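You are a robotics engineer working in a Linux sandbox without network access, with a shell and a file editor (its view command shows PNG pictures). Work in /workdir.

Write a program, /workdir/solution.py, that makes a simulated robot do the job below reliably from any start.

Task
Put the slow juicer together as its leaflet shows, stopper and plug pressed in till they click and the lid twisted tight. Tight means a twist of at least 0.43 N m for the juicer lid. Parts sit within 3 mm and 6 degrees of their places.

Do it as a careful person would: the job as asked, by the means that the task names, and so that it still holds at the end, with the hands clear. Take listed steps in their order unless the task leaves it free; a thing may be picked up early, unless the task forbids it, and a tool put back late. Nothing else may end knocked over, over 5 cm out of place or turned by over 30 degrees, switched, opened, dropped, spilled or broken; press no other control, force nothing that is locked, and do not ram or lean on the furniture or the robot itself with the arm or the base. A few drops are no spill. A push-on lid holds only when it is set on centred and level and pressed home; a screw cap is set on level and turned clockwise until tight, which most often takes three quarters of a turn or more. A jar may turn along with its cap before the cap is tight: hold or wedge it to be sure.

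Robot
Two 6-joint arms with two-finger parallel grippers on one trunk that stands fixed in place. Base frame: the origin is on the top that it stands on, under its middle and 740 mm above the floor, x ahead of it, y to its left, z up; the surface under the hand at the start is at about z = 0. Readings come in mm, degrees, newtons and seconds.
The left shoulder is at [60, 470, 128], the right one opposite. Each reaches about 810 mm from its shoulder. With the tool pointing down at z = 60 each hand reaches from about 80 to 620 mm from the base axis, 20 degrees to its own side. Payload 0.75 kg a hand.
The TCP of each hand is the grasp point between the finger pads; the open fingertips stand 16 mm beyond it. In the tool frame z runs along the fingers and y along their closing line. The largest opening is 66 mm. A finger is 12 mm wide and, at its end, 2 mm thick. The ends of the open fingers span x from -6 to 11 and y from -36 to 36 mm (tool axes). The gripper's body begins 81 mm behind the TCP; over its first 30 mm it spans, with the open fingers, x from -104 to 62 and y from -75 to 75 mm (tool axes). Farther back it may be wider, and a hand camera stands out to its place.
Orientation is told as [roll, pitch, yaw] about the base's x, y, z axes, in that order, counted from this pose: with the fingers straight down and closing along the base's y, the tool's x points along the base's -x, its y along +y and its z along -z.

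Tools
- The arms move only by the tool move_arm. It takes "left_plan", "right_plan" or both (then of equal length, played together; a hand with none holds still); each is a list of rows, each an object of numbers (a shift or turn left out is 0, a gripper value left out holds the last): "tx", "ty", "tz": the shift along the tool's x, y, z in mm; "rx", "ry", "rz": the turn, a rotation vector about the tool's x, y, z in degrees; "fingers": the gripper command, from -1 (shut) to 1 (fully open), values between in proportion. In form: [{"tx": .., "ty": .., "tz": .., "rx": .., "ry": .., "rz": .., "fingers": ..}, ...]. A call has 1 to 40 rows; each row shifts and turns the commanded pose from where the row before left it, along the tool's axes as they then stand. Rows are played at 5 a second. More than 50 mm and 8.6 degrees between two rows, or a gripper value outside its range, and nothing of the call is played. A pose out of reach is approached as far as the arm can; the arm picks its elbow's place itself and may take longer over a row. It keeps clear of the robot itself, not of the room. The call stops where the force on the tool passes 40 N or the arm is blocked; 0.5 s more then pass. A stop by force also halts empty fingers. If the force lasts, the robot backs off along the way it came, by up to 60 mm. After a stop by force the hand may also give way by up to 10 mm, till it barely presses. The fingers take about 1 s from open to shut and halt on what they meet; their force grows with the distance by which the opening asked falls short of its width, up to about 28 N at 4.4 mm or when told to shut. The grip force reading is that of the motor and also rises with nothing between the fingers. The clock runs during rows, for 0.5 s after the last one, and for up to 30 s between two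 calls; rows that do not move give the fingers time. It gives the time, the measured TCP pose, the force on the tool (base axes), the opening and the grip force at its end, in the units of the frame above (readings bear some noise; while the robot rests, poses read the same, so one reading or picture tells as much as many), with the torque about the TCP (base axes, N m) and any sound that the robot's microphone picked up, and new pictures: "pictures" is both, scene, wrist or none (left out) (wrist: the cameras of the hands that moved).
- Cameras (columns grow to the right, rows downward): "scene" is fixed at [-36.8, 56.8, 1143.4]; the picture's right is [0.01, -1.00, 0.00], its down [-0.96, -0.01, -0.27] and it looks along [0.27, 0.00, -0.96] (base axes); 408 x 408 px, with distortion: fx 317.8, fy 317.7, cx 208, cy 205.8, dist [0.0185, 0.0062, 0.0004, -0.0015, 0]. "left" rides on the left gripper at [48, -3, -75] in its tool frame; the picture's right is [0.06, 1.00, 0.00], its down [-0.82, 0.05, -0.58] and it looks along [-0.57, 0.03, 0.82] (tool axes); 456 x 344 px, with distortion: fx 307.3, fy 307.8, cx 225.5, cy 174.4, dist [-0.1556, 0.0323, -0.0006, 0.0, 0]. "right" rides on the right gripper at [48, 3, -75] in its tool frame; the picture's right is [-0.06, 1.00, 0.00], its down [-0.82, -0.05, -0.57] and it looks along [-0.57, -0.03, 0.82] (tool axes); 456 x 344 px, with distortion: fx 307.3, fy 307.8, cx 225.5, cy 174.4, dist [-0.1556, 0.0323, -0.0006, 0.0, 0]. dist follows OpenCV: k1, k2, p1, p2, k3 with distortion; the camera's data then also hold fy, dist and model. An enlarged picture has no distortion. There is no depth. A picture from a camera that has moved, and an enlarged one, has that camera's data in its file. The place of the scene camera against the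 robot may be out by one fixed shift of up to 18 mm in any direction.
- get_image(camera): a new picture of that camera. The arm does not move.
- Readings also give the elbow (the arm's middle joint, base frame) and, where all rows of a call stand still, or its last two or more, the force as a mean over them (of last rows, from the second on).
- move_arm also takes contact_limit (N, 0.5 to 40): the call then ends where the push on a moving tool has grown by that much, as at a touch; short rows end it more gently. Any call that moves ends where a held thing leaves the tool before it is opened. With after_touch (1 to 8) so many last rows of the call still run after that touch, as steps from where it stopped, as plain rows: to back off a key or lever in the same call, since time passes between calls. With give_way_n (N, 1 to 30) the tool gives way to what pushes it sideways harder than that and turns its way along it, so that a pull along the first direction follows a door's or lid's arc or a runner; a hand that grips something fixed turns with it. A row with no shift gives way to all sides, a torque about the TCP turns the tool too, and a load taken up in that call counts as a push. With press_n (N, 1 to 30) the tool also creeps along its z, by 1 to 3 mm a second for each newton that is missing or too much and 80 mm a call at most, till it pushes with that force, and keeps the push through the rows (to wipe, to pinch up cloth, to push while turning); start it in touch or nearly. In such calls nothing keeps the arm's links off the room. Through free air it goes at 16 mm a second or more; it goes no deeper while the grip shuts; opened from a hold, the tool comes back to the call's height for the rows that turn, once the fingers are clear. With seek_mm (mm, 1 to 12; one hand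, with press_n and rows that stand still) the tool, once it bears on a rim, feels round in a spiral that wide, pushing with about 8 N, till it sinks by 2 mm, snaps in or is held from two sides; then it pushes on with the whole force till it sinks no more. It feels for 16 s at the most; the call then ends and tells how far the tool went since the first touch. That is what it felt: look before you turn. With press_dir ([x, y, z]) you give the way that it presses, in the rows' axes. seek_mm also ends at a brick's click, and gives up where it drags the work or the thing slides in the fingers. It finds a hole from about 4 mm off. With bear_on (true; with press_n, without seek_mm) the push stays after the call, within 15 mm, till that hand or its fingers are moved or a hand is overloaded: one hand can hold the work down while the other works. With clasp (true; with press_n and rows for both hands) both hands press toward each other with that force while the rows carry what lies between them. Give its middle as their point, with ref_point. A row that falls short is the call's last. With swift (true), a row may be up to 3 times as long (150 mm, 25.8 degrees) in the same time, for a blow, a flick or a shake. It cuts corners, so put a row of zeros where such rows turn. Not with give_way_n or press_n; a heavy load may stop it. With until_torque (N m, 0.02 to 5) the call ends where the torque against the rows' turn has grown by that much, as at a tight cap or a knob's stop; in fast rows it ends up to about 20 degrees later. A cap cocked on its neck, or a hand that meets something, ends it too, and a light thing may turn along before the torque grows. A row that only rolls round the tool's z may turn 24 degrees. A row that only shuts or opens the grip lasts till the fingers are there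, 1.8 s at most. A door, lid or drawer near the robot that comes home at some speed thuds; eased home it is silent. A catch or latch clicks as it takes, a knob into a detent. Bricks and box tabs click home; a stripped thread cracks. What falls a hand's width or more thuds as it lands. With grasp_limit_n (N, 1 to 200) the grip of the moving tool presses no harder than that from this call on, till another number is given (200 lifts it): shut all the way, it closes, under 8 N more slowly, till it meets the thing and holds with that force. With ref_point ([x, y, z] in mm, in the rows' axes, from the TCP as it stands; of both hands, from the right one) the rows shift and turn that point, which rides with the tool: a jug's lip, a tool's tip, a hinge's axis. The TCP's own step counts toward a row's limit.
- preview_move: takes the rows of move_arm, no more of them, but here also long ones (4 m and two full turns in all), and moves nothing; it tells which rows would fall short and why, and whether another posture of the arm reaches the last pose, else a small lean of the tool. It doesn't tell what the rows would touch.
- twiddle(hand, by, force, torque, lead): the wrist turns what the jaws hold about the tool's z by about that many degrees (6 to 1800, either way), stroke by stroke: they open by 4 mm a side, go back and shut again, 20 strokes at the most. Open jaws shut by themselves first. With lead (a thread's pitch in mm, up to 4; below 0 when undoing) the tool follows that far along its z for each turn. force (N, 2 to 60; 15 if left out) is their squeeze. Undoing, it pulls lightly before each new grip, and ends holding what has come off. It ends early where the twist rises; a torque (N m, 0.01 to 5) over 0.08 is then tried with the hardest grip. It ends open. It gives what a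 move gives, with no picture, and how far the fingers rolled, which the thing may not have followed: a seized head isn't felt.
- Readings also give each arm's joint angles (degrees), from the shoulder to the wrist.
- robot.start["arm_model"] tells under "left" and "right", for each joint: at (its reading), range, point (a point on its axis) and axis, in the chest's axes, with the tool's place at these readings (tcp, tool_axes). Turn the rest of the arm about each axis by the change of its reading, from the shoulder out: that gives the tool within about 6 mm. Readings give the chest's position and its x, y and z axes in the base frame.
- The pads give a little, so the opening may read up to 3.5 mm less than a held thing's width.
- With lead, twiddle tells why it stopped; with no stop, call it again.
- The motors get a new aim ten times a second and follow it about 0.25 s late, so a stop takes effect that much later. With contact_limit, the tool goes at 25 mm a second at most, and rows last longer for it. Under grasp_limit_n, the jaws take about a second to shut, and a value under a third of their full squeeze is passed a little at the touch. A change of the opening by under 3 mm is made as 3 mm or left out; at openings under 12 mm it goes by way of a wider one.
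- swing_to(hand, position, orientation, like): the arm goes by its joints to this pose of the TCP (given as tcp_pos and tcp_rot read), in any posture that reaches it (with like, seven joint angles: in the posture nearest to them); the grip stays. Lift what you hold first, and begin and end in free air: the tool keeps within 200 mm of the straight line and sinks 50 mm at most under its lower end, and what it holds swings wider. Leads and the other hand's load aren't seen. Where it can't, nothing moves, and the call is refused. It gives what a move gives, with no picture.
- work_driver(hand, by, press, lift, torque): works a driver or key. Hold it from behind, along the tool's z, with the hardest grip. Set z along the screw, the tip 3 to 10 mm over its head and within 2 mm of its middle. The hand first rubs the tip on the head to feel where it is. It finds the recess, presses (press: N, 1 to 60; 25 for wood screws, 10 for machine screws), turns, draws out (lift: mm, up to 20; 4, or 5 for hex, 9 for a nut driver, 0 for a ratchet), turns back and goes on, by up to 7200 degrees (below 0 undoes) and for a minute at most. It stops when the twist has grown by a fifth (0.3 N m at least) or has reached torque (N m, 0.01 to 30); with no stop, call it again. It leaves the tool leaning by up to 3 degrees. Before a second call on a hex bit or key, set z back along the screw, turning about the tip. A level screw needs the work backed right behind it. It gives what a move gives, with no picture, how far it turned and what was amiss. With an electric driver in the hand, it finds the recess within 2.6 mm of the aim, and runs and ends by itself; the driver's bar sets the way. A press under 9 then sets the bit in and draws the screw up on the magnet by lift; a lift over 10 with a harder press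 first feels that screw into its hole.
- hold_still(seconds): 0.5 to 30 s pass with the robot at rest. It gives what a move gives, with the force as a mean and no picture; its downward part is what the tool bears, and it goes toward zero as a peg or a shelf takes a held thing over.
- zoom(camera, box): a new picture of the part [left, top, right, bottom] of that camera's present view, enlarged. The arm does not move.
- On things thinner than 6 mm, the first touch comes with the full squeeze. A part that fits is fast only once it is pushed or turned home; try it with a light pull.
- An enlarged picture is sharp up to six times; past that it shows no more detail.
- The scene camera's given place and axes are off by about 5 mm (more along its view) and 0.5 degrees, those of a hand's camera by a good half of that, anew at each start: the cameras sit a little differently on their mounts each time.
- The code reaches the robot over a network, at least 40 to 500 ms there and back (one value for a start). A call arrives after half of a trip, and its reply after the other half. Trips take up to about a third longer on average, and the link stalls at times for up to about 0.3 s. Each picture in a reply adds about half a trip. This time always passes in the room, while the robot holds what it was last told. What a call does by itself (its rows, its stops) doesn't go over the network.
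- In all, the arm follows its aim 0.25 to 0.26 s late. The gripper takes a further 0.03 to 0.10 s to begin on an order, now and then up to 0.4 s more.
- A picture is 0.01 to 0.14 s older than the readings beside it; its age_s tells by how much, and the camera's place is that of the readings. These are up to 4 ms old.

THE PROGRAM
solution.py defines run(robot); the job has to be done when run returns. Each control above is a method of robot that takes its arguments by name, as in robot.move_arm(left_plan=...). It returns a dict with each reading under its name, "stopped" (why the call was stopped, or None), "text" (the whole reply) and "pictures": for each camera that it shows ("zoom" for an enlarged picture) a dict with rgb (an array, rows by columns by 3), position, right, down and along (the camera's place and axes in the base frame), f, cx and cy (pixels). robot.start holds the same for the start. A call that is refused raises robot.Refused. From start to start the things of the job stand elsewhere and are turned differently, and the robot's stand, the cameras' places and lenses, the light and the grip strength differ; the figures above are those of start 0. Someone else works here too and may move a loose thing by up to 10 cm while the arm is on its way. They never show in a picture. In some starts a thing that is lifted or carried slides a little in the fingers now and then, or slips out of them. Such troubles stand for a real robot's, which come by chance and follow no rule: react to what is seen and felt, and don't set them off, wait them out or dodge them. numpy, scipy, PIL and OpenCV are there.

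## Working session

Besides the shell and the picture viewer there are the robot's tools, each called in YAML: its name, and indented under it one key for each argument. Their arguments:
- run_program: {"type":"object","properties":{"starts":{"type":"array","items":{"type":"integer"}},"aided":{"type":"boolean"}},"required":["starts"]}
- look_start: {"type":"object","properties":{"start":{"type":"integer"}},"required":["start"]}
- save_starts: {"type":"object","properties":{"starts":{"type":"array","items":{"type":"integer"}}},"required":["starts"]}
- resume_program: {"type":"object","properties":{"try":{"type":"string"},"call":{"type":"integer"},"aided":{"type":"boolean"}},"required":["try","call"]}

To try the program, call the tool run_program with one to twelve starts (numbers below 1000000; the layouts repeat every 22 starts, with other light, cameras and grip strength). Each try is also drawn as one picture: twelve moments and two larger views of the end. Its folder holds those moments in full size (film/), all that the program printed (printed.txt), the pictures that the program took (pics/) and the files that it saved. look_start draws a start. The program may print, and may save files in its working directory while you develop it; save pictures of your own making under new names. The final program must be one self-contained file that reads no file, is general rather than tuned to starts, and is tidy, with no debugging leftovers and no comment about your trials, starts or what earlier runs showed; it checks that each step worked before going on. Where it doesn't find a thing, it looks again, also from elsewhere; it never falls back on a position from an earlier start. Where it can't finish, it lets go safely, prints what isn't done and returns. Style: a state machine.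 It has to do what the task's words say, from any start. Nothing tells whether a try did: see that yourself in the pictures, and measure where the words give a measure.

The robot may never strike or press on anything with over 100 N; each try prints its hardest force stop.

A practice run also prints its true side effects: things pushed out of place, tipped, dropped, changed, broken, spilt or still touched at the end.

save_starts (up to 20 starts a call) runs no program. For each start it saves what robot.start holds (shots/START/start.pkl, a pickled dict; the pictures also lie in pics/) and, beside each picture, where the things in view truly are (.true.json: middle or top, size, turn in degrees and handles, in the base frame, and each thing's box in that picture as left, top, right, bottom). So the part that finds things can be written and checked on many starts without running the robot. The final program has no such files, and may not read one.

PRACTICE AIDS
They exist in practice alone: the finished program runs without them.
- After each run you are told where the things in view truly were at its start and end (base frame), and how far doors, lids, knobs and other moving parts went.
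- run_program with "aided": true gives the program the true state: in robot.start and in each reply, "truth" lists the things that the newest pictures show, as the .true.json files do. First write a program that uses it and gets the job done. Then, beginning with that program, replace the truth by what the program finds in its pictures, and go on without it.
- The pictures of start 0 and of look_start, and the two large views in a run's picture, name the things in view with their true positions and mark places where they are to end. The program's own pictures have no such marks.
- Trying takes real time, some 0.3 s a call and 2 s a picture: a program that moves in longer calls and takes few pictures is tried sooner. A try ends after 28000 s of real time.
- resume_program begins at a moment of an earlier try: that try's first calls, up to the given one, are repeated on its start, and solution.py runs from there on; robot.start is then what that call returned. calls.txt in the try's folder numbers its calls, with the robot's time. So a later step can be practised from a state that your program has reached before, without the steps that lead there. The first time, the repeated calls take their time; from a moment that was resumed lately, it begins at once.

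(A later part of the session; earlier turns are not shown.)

```bash
cd /workdir; cat runs/015_start1/printed.txt | cut -c1-260 | head -150; ls runs/015_start1; cat dbg.py mont.py build.sh solution.py
```

```text
== pulp cup right lean 0 cost 0.0 t 0.1 8.0
 look sup 0.93 seen 0.56 [-2.33  0.96 -1.18]
 settle [-0.6   0.05  0.34] at [-0.24 -0.2  -0.35] [-0.24 -0.2  -0.35]
 grip 2.2 29.4 None [-0.02 -0.2  -0.15]
  lift sup 0.90 seen 0.32 [-0.02 -1.59 -0.26  2.11  0.1  -0.11] tilt 2.3 open 2.2
  hover sup 0.95 seen 0.31 [ 0.02 -0.    0.06  0.12  0.07 -0.01] tilt 0.7 open 2.2
   corr [-0.26  0.58 17.77] tilt 0.3 [3.1, 2.6, 5.2] 2.2
   st [-0.06  0.5  10.47] tilt 0.2 [2.1, 2.3, 5.6] 2.2
 settle [-0.06  0.35 -0.27]
   dz 0 [1.53 0.27 1.01] tilt 0.1 [2.5, 3.3, 5.3] 2.2
   down [ 2.04  0.81 -0.6 ] tilt 0.2 [3.6, 2.5, 14.6] 2.2
  seated sup 0.94 seen 0.31 [ 0.01  0.02 -0.03 -0.31  0.03 -0.01] tilt 0.4 open 2.2
 done sup 0.90 seen 0.55 [ 2.03  1.51 -0.78] tilt 0.2 seat [ 320. -202.   12.]
 truth [323.0, -201.0, 47.0] [12.0, 82.0] 0 179.0 sieve [186.0, -211.0, 12.0]
== juice cup right lean 10 cost 0.3 t 0.2 47.8
    [33] moved puzzle slider [325. 480.  14.] [325. 565.  14.] 0
 look sup 0.92 seen 0.58 [-0.81  0.32 -0.87]
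 settle [-0.23  0.95  0.3 ] at [ 1.14  0.76 -0.85] [ 0.5   0.48 -0.35]
 grip 2.5 29.1 None [0.22 1.31 0.65]
  lift sup 0.94 seen 0.25 [ 0.58  0.44 -0.17 -0.23 -0.23  0.38] tilt 0.8 open 2.5
  hover sup 0.95 seen 0.26 [ 0.14 -0.05  0.11 -0.26  0.1   0.08] tilt 0.8 open 2.5
   corr [ 1.   -0.02 20.14] tilt 0.3 [12.8, 29.7, 4.6] 2.5
   st [-0.4  -0.43  8.17] tilt 0.3 [12.7, 29.6, 3.4] 2.5
 settle [-0.16  0.22  1.23]
   dz 0 [1.12 1.81 4.72] tilt 0.6 [9.6, 23.6, 3.4] 2.5
   more [1.24 1.79 0.02] tilt 0.6 [11.2, 27.5, 6.5] 2.5
   down [1.1  0.87 1.12] tilt 0.9 [-7.7, -16.4, -4.5] 2.5
  seated sup 0.97 seen 0.26 [ 0.01 -0.04  0.08  0.13  0.05 -0.01] tilt 0.8 open 2.5
    [60] moved hiding cup [465. 840.  21.] [465. 920.  21.] 0
 done sup 0.96 seen 0.58 [ 0.87  0.19 -0.39] tilt 0.2 seat [320.  62.  12.]
    [61] moved hiding cup [465. 920.  21.] [465. 840.  21.] 0
 truth [319.0, 62.0, 47.0] [12.0, 82.0] 0 -46.0 sieve [186.0, -211.0, 12.0]
== sieve right lean 10 cost 0.6 t 0.3 85.7
 look sup 0.96 seen 0.53 [-0.65  0.7  -0.4 ]
 settle [-0.43  0.24 -0.17] at [ 0.61 -0.34  0.74] [ 0.61 -0.34  0.74]
 grip 10.2 10.3 None [0.39 0.7  2.14]
  lift sup 0.33 seen 0.24 [ 3.26 -1.4   1.15  6.65 -4.63 -2.14] tilt 8.6 open 6.2
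   reach? [ 58.24  59.21  11.36   8.03 103.79   2.98]
  hover sup 0.39 seen 0.25 [ 1.14  0.32  0.36  0.42 -7.08 -0.78] tilt 6.6 open 5.9
   corr [-14.19 -19.71  16.85] tilt 0.3 [-8.4, -9.7, -3.5] 7.8
   st [-12.51 -18.49  17.89] tilt 0.6 [-3.3, 0.3, 4.2] 7.4
 settle [-0.29 -0.32  3.19]
    [81] moved foam sieve [317.  58.  95.] [310.  44.  86.] 48
   dz 9 [ -6.37 -12.83   2.95] tilt 1.5 [-7.2, -11.5, 0.1] 7.1
   dz 0 [ -6.04 -13.48   2.46] tilt 1.4 [-4.3, -7.2, 4.5] 7.1
   down [ -6.39 -13.24   2.91] tilt 1.4 [-2.3, -3.1, -1.3] 7.1
  seated sup 0.24 seen 0.27 [ 1.43 -1.1   1.84  3.95  1.47 -0.92] tilt 4.0 open 7.1
    [86] moved foam sieve [310.  44.  86.] [312.  50.  83.] 54
    [87] moved foam sieve [312.  50.  83.] [313.  49.  87.] 56
    [88] moved juice cup [325.  57.  53.] [ 638. 1087.   52.] 37
    [88] moved foam sieve [313.  49.  87.] [ -31. -186.   20.] 20
    [88] thud, thud, thud, thud None
    [89] moved juice cup [ 638. 1087.   52.] [ 487. 1164.   34.] 87
    [89] moved foam sieve [ -31. -186.   20.] [ -32. -187.   12.] 0
 done sup 0.04 seen 0.50 [ 0.36 -1.32 -0.44] tilt 1.5 seat [320.87  62.19  68.  ]
 truth [-32.0, -187.0, 12.0] [0.0, 24.0] 0 -72.0 sieve [-32.0, -187.0, 12.0]
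== drum left lean 10 cost 0.7 t 0.2 14.0
    [94] moved puzzle slider [325. 565.  14.] [325. 480.  14.] 0
 look sup 0.77 seen 0.45 [-0.16 -0.08 -1.  ]
 settle [ 0.21 -0.65  0.28] at [ 1.01  1.58 -0.33] [0.77 0.17 0.44]
 grip 2.5 28.9 None [ 0.33 -0.35  2.79]
  lift sup 0.68 seen 0.26 [ 0.    0.5  -0.09 -0.5   1.47  2.38] tilt 2.1 open 2.5
  hover sup 0.70 seen 0.26 [ 0.    0.01 -0.68 -0.02 -2.73  1.64] tilt 2.5 open 2.5
   corr [ 0.56 -0.32 51.83] tilt 0.6 [-9.9, 23.2, -11.5] 2.5
   st [-0.1   0.43 34.29] tilt 0.2 [12.6, -27.8, 5.6] 2.5
 settle [ 0.1  -0.43  3.71]
   dz 25 [ 0.44  0.05 25.48] tilt 0.2 [11.8, -27.6, 5.2] 2.5
   dz 13 [ 0.46  0.14 11.72] tilt 0.1 [12.3, -26.6, 3.3] 2.5
   dz 0 [0.01 0.74 1.39] tilt 0.2 [10.7, -26.2, 2.3] 2.5
   down [0.01 0.6  1.26] tilt 0.2 [10.3, -23.8, 4.7] 2.5
  seated sup 0.63 seen 0.26 [-0.28  0.11  0.52  0.19  0.96 -0.34] tilt 0.9 open 2.5
 done sup 0.55 seen 0.48 [-0.47 -0.62  2.43] tilt 1.6 seat [320. -70. 105.]
 truth [320.0, -70.0, 130.0] [105.0, 155.0] 0 -90.0 sieve [-32.0, -187.0, 12.0]
== stopper right lean 10 cost 1.7 t 0.3 142.0
 look sup 0.76 seen 0.59 [-0.58  1.3  -1.75]
 settle [-0.28 -0.28  0.17] at [ 0.03  0.   -0.23] [ 0.03  0.   -0.23]
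 grip 17.7 29.3 None [-0.86  0.49 -0.07]
  lift sup 0.85 seen 0.37 [-0.11  0.31  0.11 -0.66  0.32 -0.01] tilt 0.9 open 17.7
  hover sup 0.73 seen 0.39 [-0.25  0.08  0.58  0.85  0.11  0.04] tilt 1.3 open 17.7
   corr [ 0.45 -0.4  22.46] tilt 0.3 [12.4, 20.1, 5.5] 18.3
   st [ 0.12 -0.18 13.47] tilt 0.3 [13.4, 22.1, 5.6] 18.3
 settle [-0.12  0.18 -0.47]
   dz 6 [-0.11  0.03  6.47] tilt 0.3 [13.1, 21.3, 5.8] 18.3
   dz 0 [ 0.1  -0.16  0.87] tilt 0.1 [12.0, 20.4, 5.2] 18.3
   down [ 0.13  0.04 -0.92] tilt 0.2 [11.5, 18.6, 7.3] 18.3
    [137] snap None
   press 10 [ 0.67  0.81 -2.11] tilt 2.2 [8.0, 11.4, 16.2] 18.3 ['heard: snap'] {'stopped': None, 'heard': 'snap'}
   sync [ 0.66  0.75 -2.11] tilt 2.3 [-2.1, -2.0, -1.8] 18.3
  seated sup 0.69 seen 0.42 [ 0.33  0.02 -0.9   0.71 -1.36  0.03] tilt 0.7 open 18.3
 done sup 0.86 seen 0.58 [ 0.12 -0.28 -2.04] tilt 0.5 seat [320.   8. 119.]
 truth [320.0, 8.0, 130.0] [119.0, 141.0] 0 0.0 sieve [-32.0, -187.0, 12.0]
== plug right lean 0 cost 0.1 t 0.1 239.7
 look sup 0.76 seen 0.62 [-0.52  2.42 -1.43]
 settle [-0.14  0.66  0.37] at [-0.19 -0.74 -0.91] [-0.19 -0.74 -0.91]
 grip 25.4 28.7 None [ 0.02  0.31 -0.21]
  lift sup 0.82 seen 0.47 [-0.03 -0.5  -0.38  0.12  0.87 -0.03] tilt 0.3 open 25.4
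  hover sup 0.70 seen 0.46 [ 0.31  0.77 -0.6  -0.58 -0.21  0.06] tilt 0.6 open 25.4
   corr [ 0.11  0.57 16.84] tilt 0.6 [2.4, 0.9, 6.1] 26.4
   st [ 0.    0.58 12.94] tilt 0.6 [2.3, 1.9, 5.7] 26.4
 settle [ 0.14 -0.33  0.55]
   dz 6 [0.27 0.39 7.93] tilt 0.4 [2.5, 5.9, 12.1] 26.4
   dz 0 [0.01 0.79 7.01] tilt 0.3 [4.1, 6.5, 21.6] 26.4
    [162] moved drip stopper [320.   8. 131.] [319.   7. 132.] 1
    [162] snap None
   more [-1.    0.38 -0.37] tilt 0.1 [2.8, 4.2, 14.2] 26.4 ['heard: snap'] {'stopped': None, 'heard': 'snap'}
    [163] moved drip stopper [319.   7. 132.] [320.   7. 130.] 0
   down [-0.71  0.52 -0.78] tilt 0.0 [3.2, 5.7, 20.9] 26.4
   press 10 [-0.62  0.57 -0.79] tilt 0.1 [-2.9, -1.0, 11.6] 26.4
   press 15 [-0.48  0.67 -0.9 ] tilt 0.4 [3.3, 7.2, 25.6] 26.4
   press 20 [-0.34  0.76 -0.91] tilt 0.6 [3.9, 4.7, 27.3] 26.4
    [167] moved drip stopper [320.   7. 130.] [319.   8. 131.] 0
   press 25 [-0.01  1.35 -1.04] tilt 1.1 [0.6, 3.1, 32.0] 26.4
   press 30 [ 0.47  1.64 -2.07] tilt 1.6 [2.0, 4.7, 37.2] 26.4
   sync [ 0.52  1.64 -1.76] tilt 1.6 [1.3, 2.6, 5.0] 26.4
  seated sup 0.85 seen 0.54 [ 0.   -0.52 -1.08 -1.03  1.6  -0.04] tilt 0.3 open 26.4
    [172] moved drip stopper [319.   8. 131.] [322.   7. 130.] 0
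    [176] moved puzzle slider [325. 480.  14.] [325. 565.  14.] 0
 done sup 0.65 seen 0.62 [-1.95  0.75 -1.24] tilt 0.3 seat [ 320. -150.  119.]
 truth [318.0, -150.0, 130.0] [119.0, 141.0] 0 125.0 sieve [-32.0, -187.0, 12.0]
== seal right lean 10 cost 6.9 t 0.6 289.5
 look sup 0.84 seen 0.73 [ 1.29  1.75 -0.46]
    [181] moved puzzle slider [325. 565.  14.] [325. 480.  14.] 0
 settle [0.39 0.28 5.  ] at [-0.96  0.1  -2.4 ] [-0.96  0.1  -2.4 ]
 grip 21.7 2.3 None [-0.93  0.53  1.8 ]
  lift sup 0.80 seen 0.55 [-1.07 -0.13  1.93  0.08 -1.52 -0.01] tilt 1.5 open 21.7
  hover sup 0.67 seen 0.47 [-0.53 -0.65  1.4  -1.69 -0.73  0.07] tilt 1.5 open 18.6
   corr [-0.84  0.14 41.91] tilt 0.2 [9.1, 13.4, 4.8] 18.6
   st [-0.63  0.17 32.22] tilt 0.4 [5.7, 8.4, 2.0] 18.6
 settle [0.19 0.26 0.67]
   dz 22 [ 1.17  0.66 25.25] tilt 0.9 [2.9, 5.0, 4.2] 18.6
   dz 11 [ 1.76  0.73 12.86] tilt 1.0 [2.9, 3.7, 11.6] 22.3
    [193] None stopped in row 5 (right hand): the held thing left the tool; the commanded pose is now the measured one
TROUBLE the right arm was stopped: stopped in row 5 (right hand): the held thing left the tool; the commanded pose is now the measured one
    [197] moved shaft seal [ 276. -840.  304.] [ 276. -840.  306.] 6
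calls.txt
d001_pulpcuplook.jpg
d002_pulpcuplift.jpg
d003_pulpcuphover.jpg
d004_pulpcupseated.jpg
d005_pulpcupdone.jpg
d006_juicecuplook.jpg
d007_juicecuplift.jpg
d008_juicecuphover.jpg
d009_juicecupseated.jpg
d010_juicecupdone.jpg
d011_sievelook.jpg
d012_sievelift.jpg
d013_sievehover.jpg
d014_sieveseated.jpg
d015_sievedone.jpg
d016_drumlook.jpg
d017_drumlift.jpg
d018_drumhover.jpg
d019_drumseated.jpg
d020_drumdone.jpg
d021_stopperlook.jpg
d022_stopperlift.jpg
d023_stopperhover.jpg
d024_stopperseated.jpg
d025_stopperdone.jpg
d026_pluglook.jpg
d027_pluglift.jpg
d028_plughover.jpg
d029_plugseated.jpg
d030_plugdone.jpg
d031_seallook.jpg
d032_seallift.jpg
d033_sealhover.jpg
film
film.png
pics
printed.txt
solution.py
from main import *
import pickle,glob
from mont import mont
np.set_printoptions(suppress=True,precision=2,linewidth=200)
FULL={'base':'juicer base','pulp cup':'pulp cup','juice cup':'juice cup','sieve':'foam sieve','drum':'juicer drum','stopper':'drip stopper','plug':'pulp plug','seal':'shaft seal','cage':'wiper cage','strainer':'juice strainer','auger':'juicer auger','lid':'juicer lid','hopper':'feed hopper','pusher':'food pusher'}
def tpose(t): return standing(t['centre'][0],t['centre'][1],0,t['yaw'])
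def draw(pic,items,blockers=(),k=2,edges=False,text=''):
    im=(255*(pic.rgb[...,::-1]/255.)**.75).astype(np.uint8)
    if edges: im[pic.edge_distance.min(0)==0]=(255,128,0)
    im=cv2.resize(im,None,fx=k,fy=k)
    for shape,pose,col in items:
        P,_=outline(pic,shape,pose,blockers)
        if len(P):
            for u in pic.project(apply(pose,P)): cv2.circle(im,(int(round((u[0]+.5)*k-.5)),int(round((u[1]+.5)*k-.5))),1,col,-1)
    cv2.putText(im,text,(3,im.shape[0]-6),0,.28*k,(0,255,255),1)
    return im
import sys,cv2,numpy as np
def mont(files,out,cols=3,scale=1.0,label=True):
    ims=[]
    for f in files:
        im=cv2.imread(f) if isinstance(f,str) else f
        im=cv2.resize(im,None,fx=scale,fy=scale,interpolation=cv2.INTER_CUBIC if scale>1 else cv2.INTER_AREA)
        if label and isinstance(f,str): cv2.putText(im,'/'.join(f.split('/')[-3:])[-34:],(2,12),0,0.4,(0,255,255),1)
        ims.append(im)
    h=max(i.shape[0] for i in ims); w=max(i.shape[1] for i in ims)
    rows=(len(ims)+cols-1)//cols
    M=np.zeros((rows*h,cols*w,3),np.uint8)
    for k,i in enumerate(ims):
        M[k//cols*h:k//cols*h+i.shape[0],k%cols*w:k%cols*w+i.shape[1]]=i
    cv2.imwrite(out,M)
if __name__=='__main__':
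    mont(sys.argv[4:],sys.argv[1],int(sys.argv[2]),float(sys.argv[3]))
#!/bin/bash
cd /workdir; cat src/*.py > main.py
import sys; sys.path.insert(0,'/workdir')
from exp3 import run
```

```bash
cd /workdir; python mont.py tmp/m.png 3 0.5 runs/015_start1/d01[1-4]* runs/015_start1/d03[1-3]* runs/015_start0/d01[1-4]*; ls runs/015_start1/pics | wc -l; sed -n 75,92p runs/015_start1/calls.txt | cut -c1-300; cat shots/0/pics/*scene.true.json | head -60
```

```text
88
75 114.9 s move_arm
76 115.9 s move_arm
77 116.9 s move_arm
78 117.8 s move_arm
79 118.8 s move_arm
80 119.8 s move_arm
81 121.8 s move_arm
82 123.7 s move_arm
83 124.8 s move_arm
84 124.9 s get_image
85 126.7 s move_arm
86 127.9 s move_arm
87 129.5 s move_arm
88 130.9 s move_arm
89 131.9 s move_arm
90 132.0 s get_image
91 132.3 s get_image
92 141.2 s move_arm
{"time_s": 0.0, "things": [{"name": "juicer base", "centre": [320.0, -70.0, 69.0], "size": [360.0, 150.0, 138.0], "yaw": -90.0, "tilt": 0, "foot_top_z": [0.0, 138.0], "box": [194, 169, 291, 215]}, {"name": "juice cup", "centre": [201.0, -329.0, 35.0], "size": [72.0, 72.0, 70.0], "yaw": 66.0, "tilt": 0, "foot_top_z": [0.0, 70.0], "box": [304, 213, 330, 236]}, {"name": "pulp cup", "centre": [373.0, -517.0, 35.0], "size": [72.0, 72.0, 70.0], "yaw": -116.0, "tilt": 0, "foot_top_z": [0.0, 70.0], "box": [351, 172, 379, 192]}, {"name": "foam sieve", "centre": [182.0, 53.0, 12.0], "size": [74.0, 74.0, 24.0], "yaw": 157.0, "tilt": 0, "foot_top_z": [0.0, 24.0], "box": [199, 220, 220, 241]}, {"name": "juicer drum", "centre": [475.0, 190.0, 25.0], "size": [236.0, 116.0, 50.0], "yaw": -90.0, "tilt": 0, "foot_top_z": [0.0, 50.0], "box": [144, 138, 206, 171]}, {"name": "shaft seal", "centre": [165.0, -175.0, 5.0], "size": [24.0, 23.0, 9.0], "yaw": 178.0, "tilt": 0, "foot_top_z":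 [0.0, 9.0], "box": [268, 233, 276, 240]}, {"name": "wiper cage", "centre": [381.0, -342.0, 28.0], "size": [105.0, 105.0, 55.0], "yaw": -76.0, "tilt": 0, "foot_top_z": [0.0, 55.0], "box": [299, 165, 331, 195]}, {"name": "juice strainer", "centre": [469.0, -19.0, 33.0], "size": [83.0, 83.0, 65.0], "yaw": -74.0, "tilt": 0, "foot_top_z": [0.0, 65.0], "box": [218, 142, 241, 166]}, {"name": "juicer auger", "centre": [530.0, -404.0, 35.0], "size": [58.0, 58.0, 69.0], "yaw": 69.0, "tilt": 0, "foot_top_z": [0.0, 69.0], "box": [321, 135, 336, 150]}, {"name": "feed hopper", "centre": [469.0, -199.0, 18.0], "size": [96.0, 96.0, 35.0], "yaw": -90.0, "tilt": 0, "foot_top_z": [0.0, 35.0], "box": [264, 145, 289, 169]}, {"name": "food pusher", "centre": [142.0, -114.0, 40.0], "size": [44.0, 44.0, 80.0], "yaw": 36.0, "tilt": 0, "foot_top_z": [0.0, 80.0], "box": [251, 235, 264, 248]}, {"name": "drip stopper", "centre": [136.0, 168.0, 11.0], "size": [20.0, 20.0, 22.0], "yaw": 76.0, "tilt": 0, "foot_top_z": [0.0, 22.0], "box": [174, 240, 180, 246]}, {"name": "pulp plug", "centre": [163.0, -227.0, 11.0], "size": [28.0, 28.0, 22.0], "yaw": 69.0, "tilt": 0, "foot_top_z": [0.0, 22.0], "box": [283, 233, 291, 241]}, {"name": "juicer lid", "centre": [327.0, 261.0, 46.0], "size": [127.0, 127.0, 92.0], "yaw": -6.0, "tilt": 0, "foot_top_z": [0.0, 92.0], "box": [136, 174, 172, 210]}, {"name": "puzzle slider", "centre": [325.0, 480.0, 14.0], "size": [40.0, 46.0, 27.0], "yaw": -90.0, "tilt": 0, "foot_top_z": [0.0, 27.0], "box": [91, 187, 103, 199]}, {"name": "locking bone", "centre": [235.0, 480.0, 11.0], "size": [39.0, 51.0, 22.0], "yaw": -90.0, "tilt": 0, "foot_top_z": [0.0, 22.0], "box": [87, 208, 100, 223]}]}
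```

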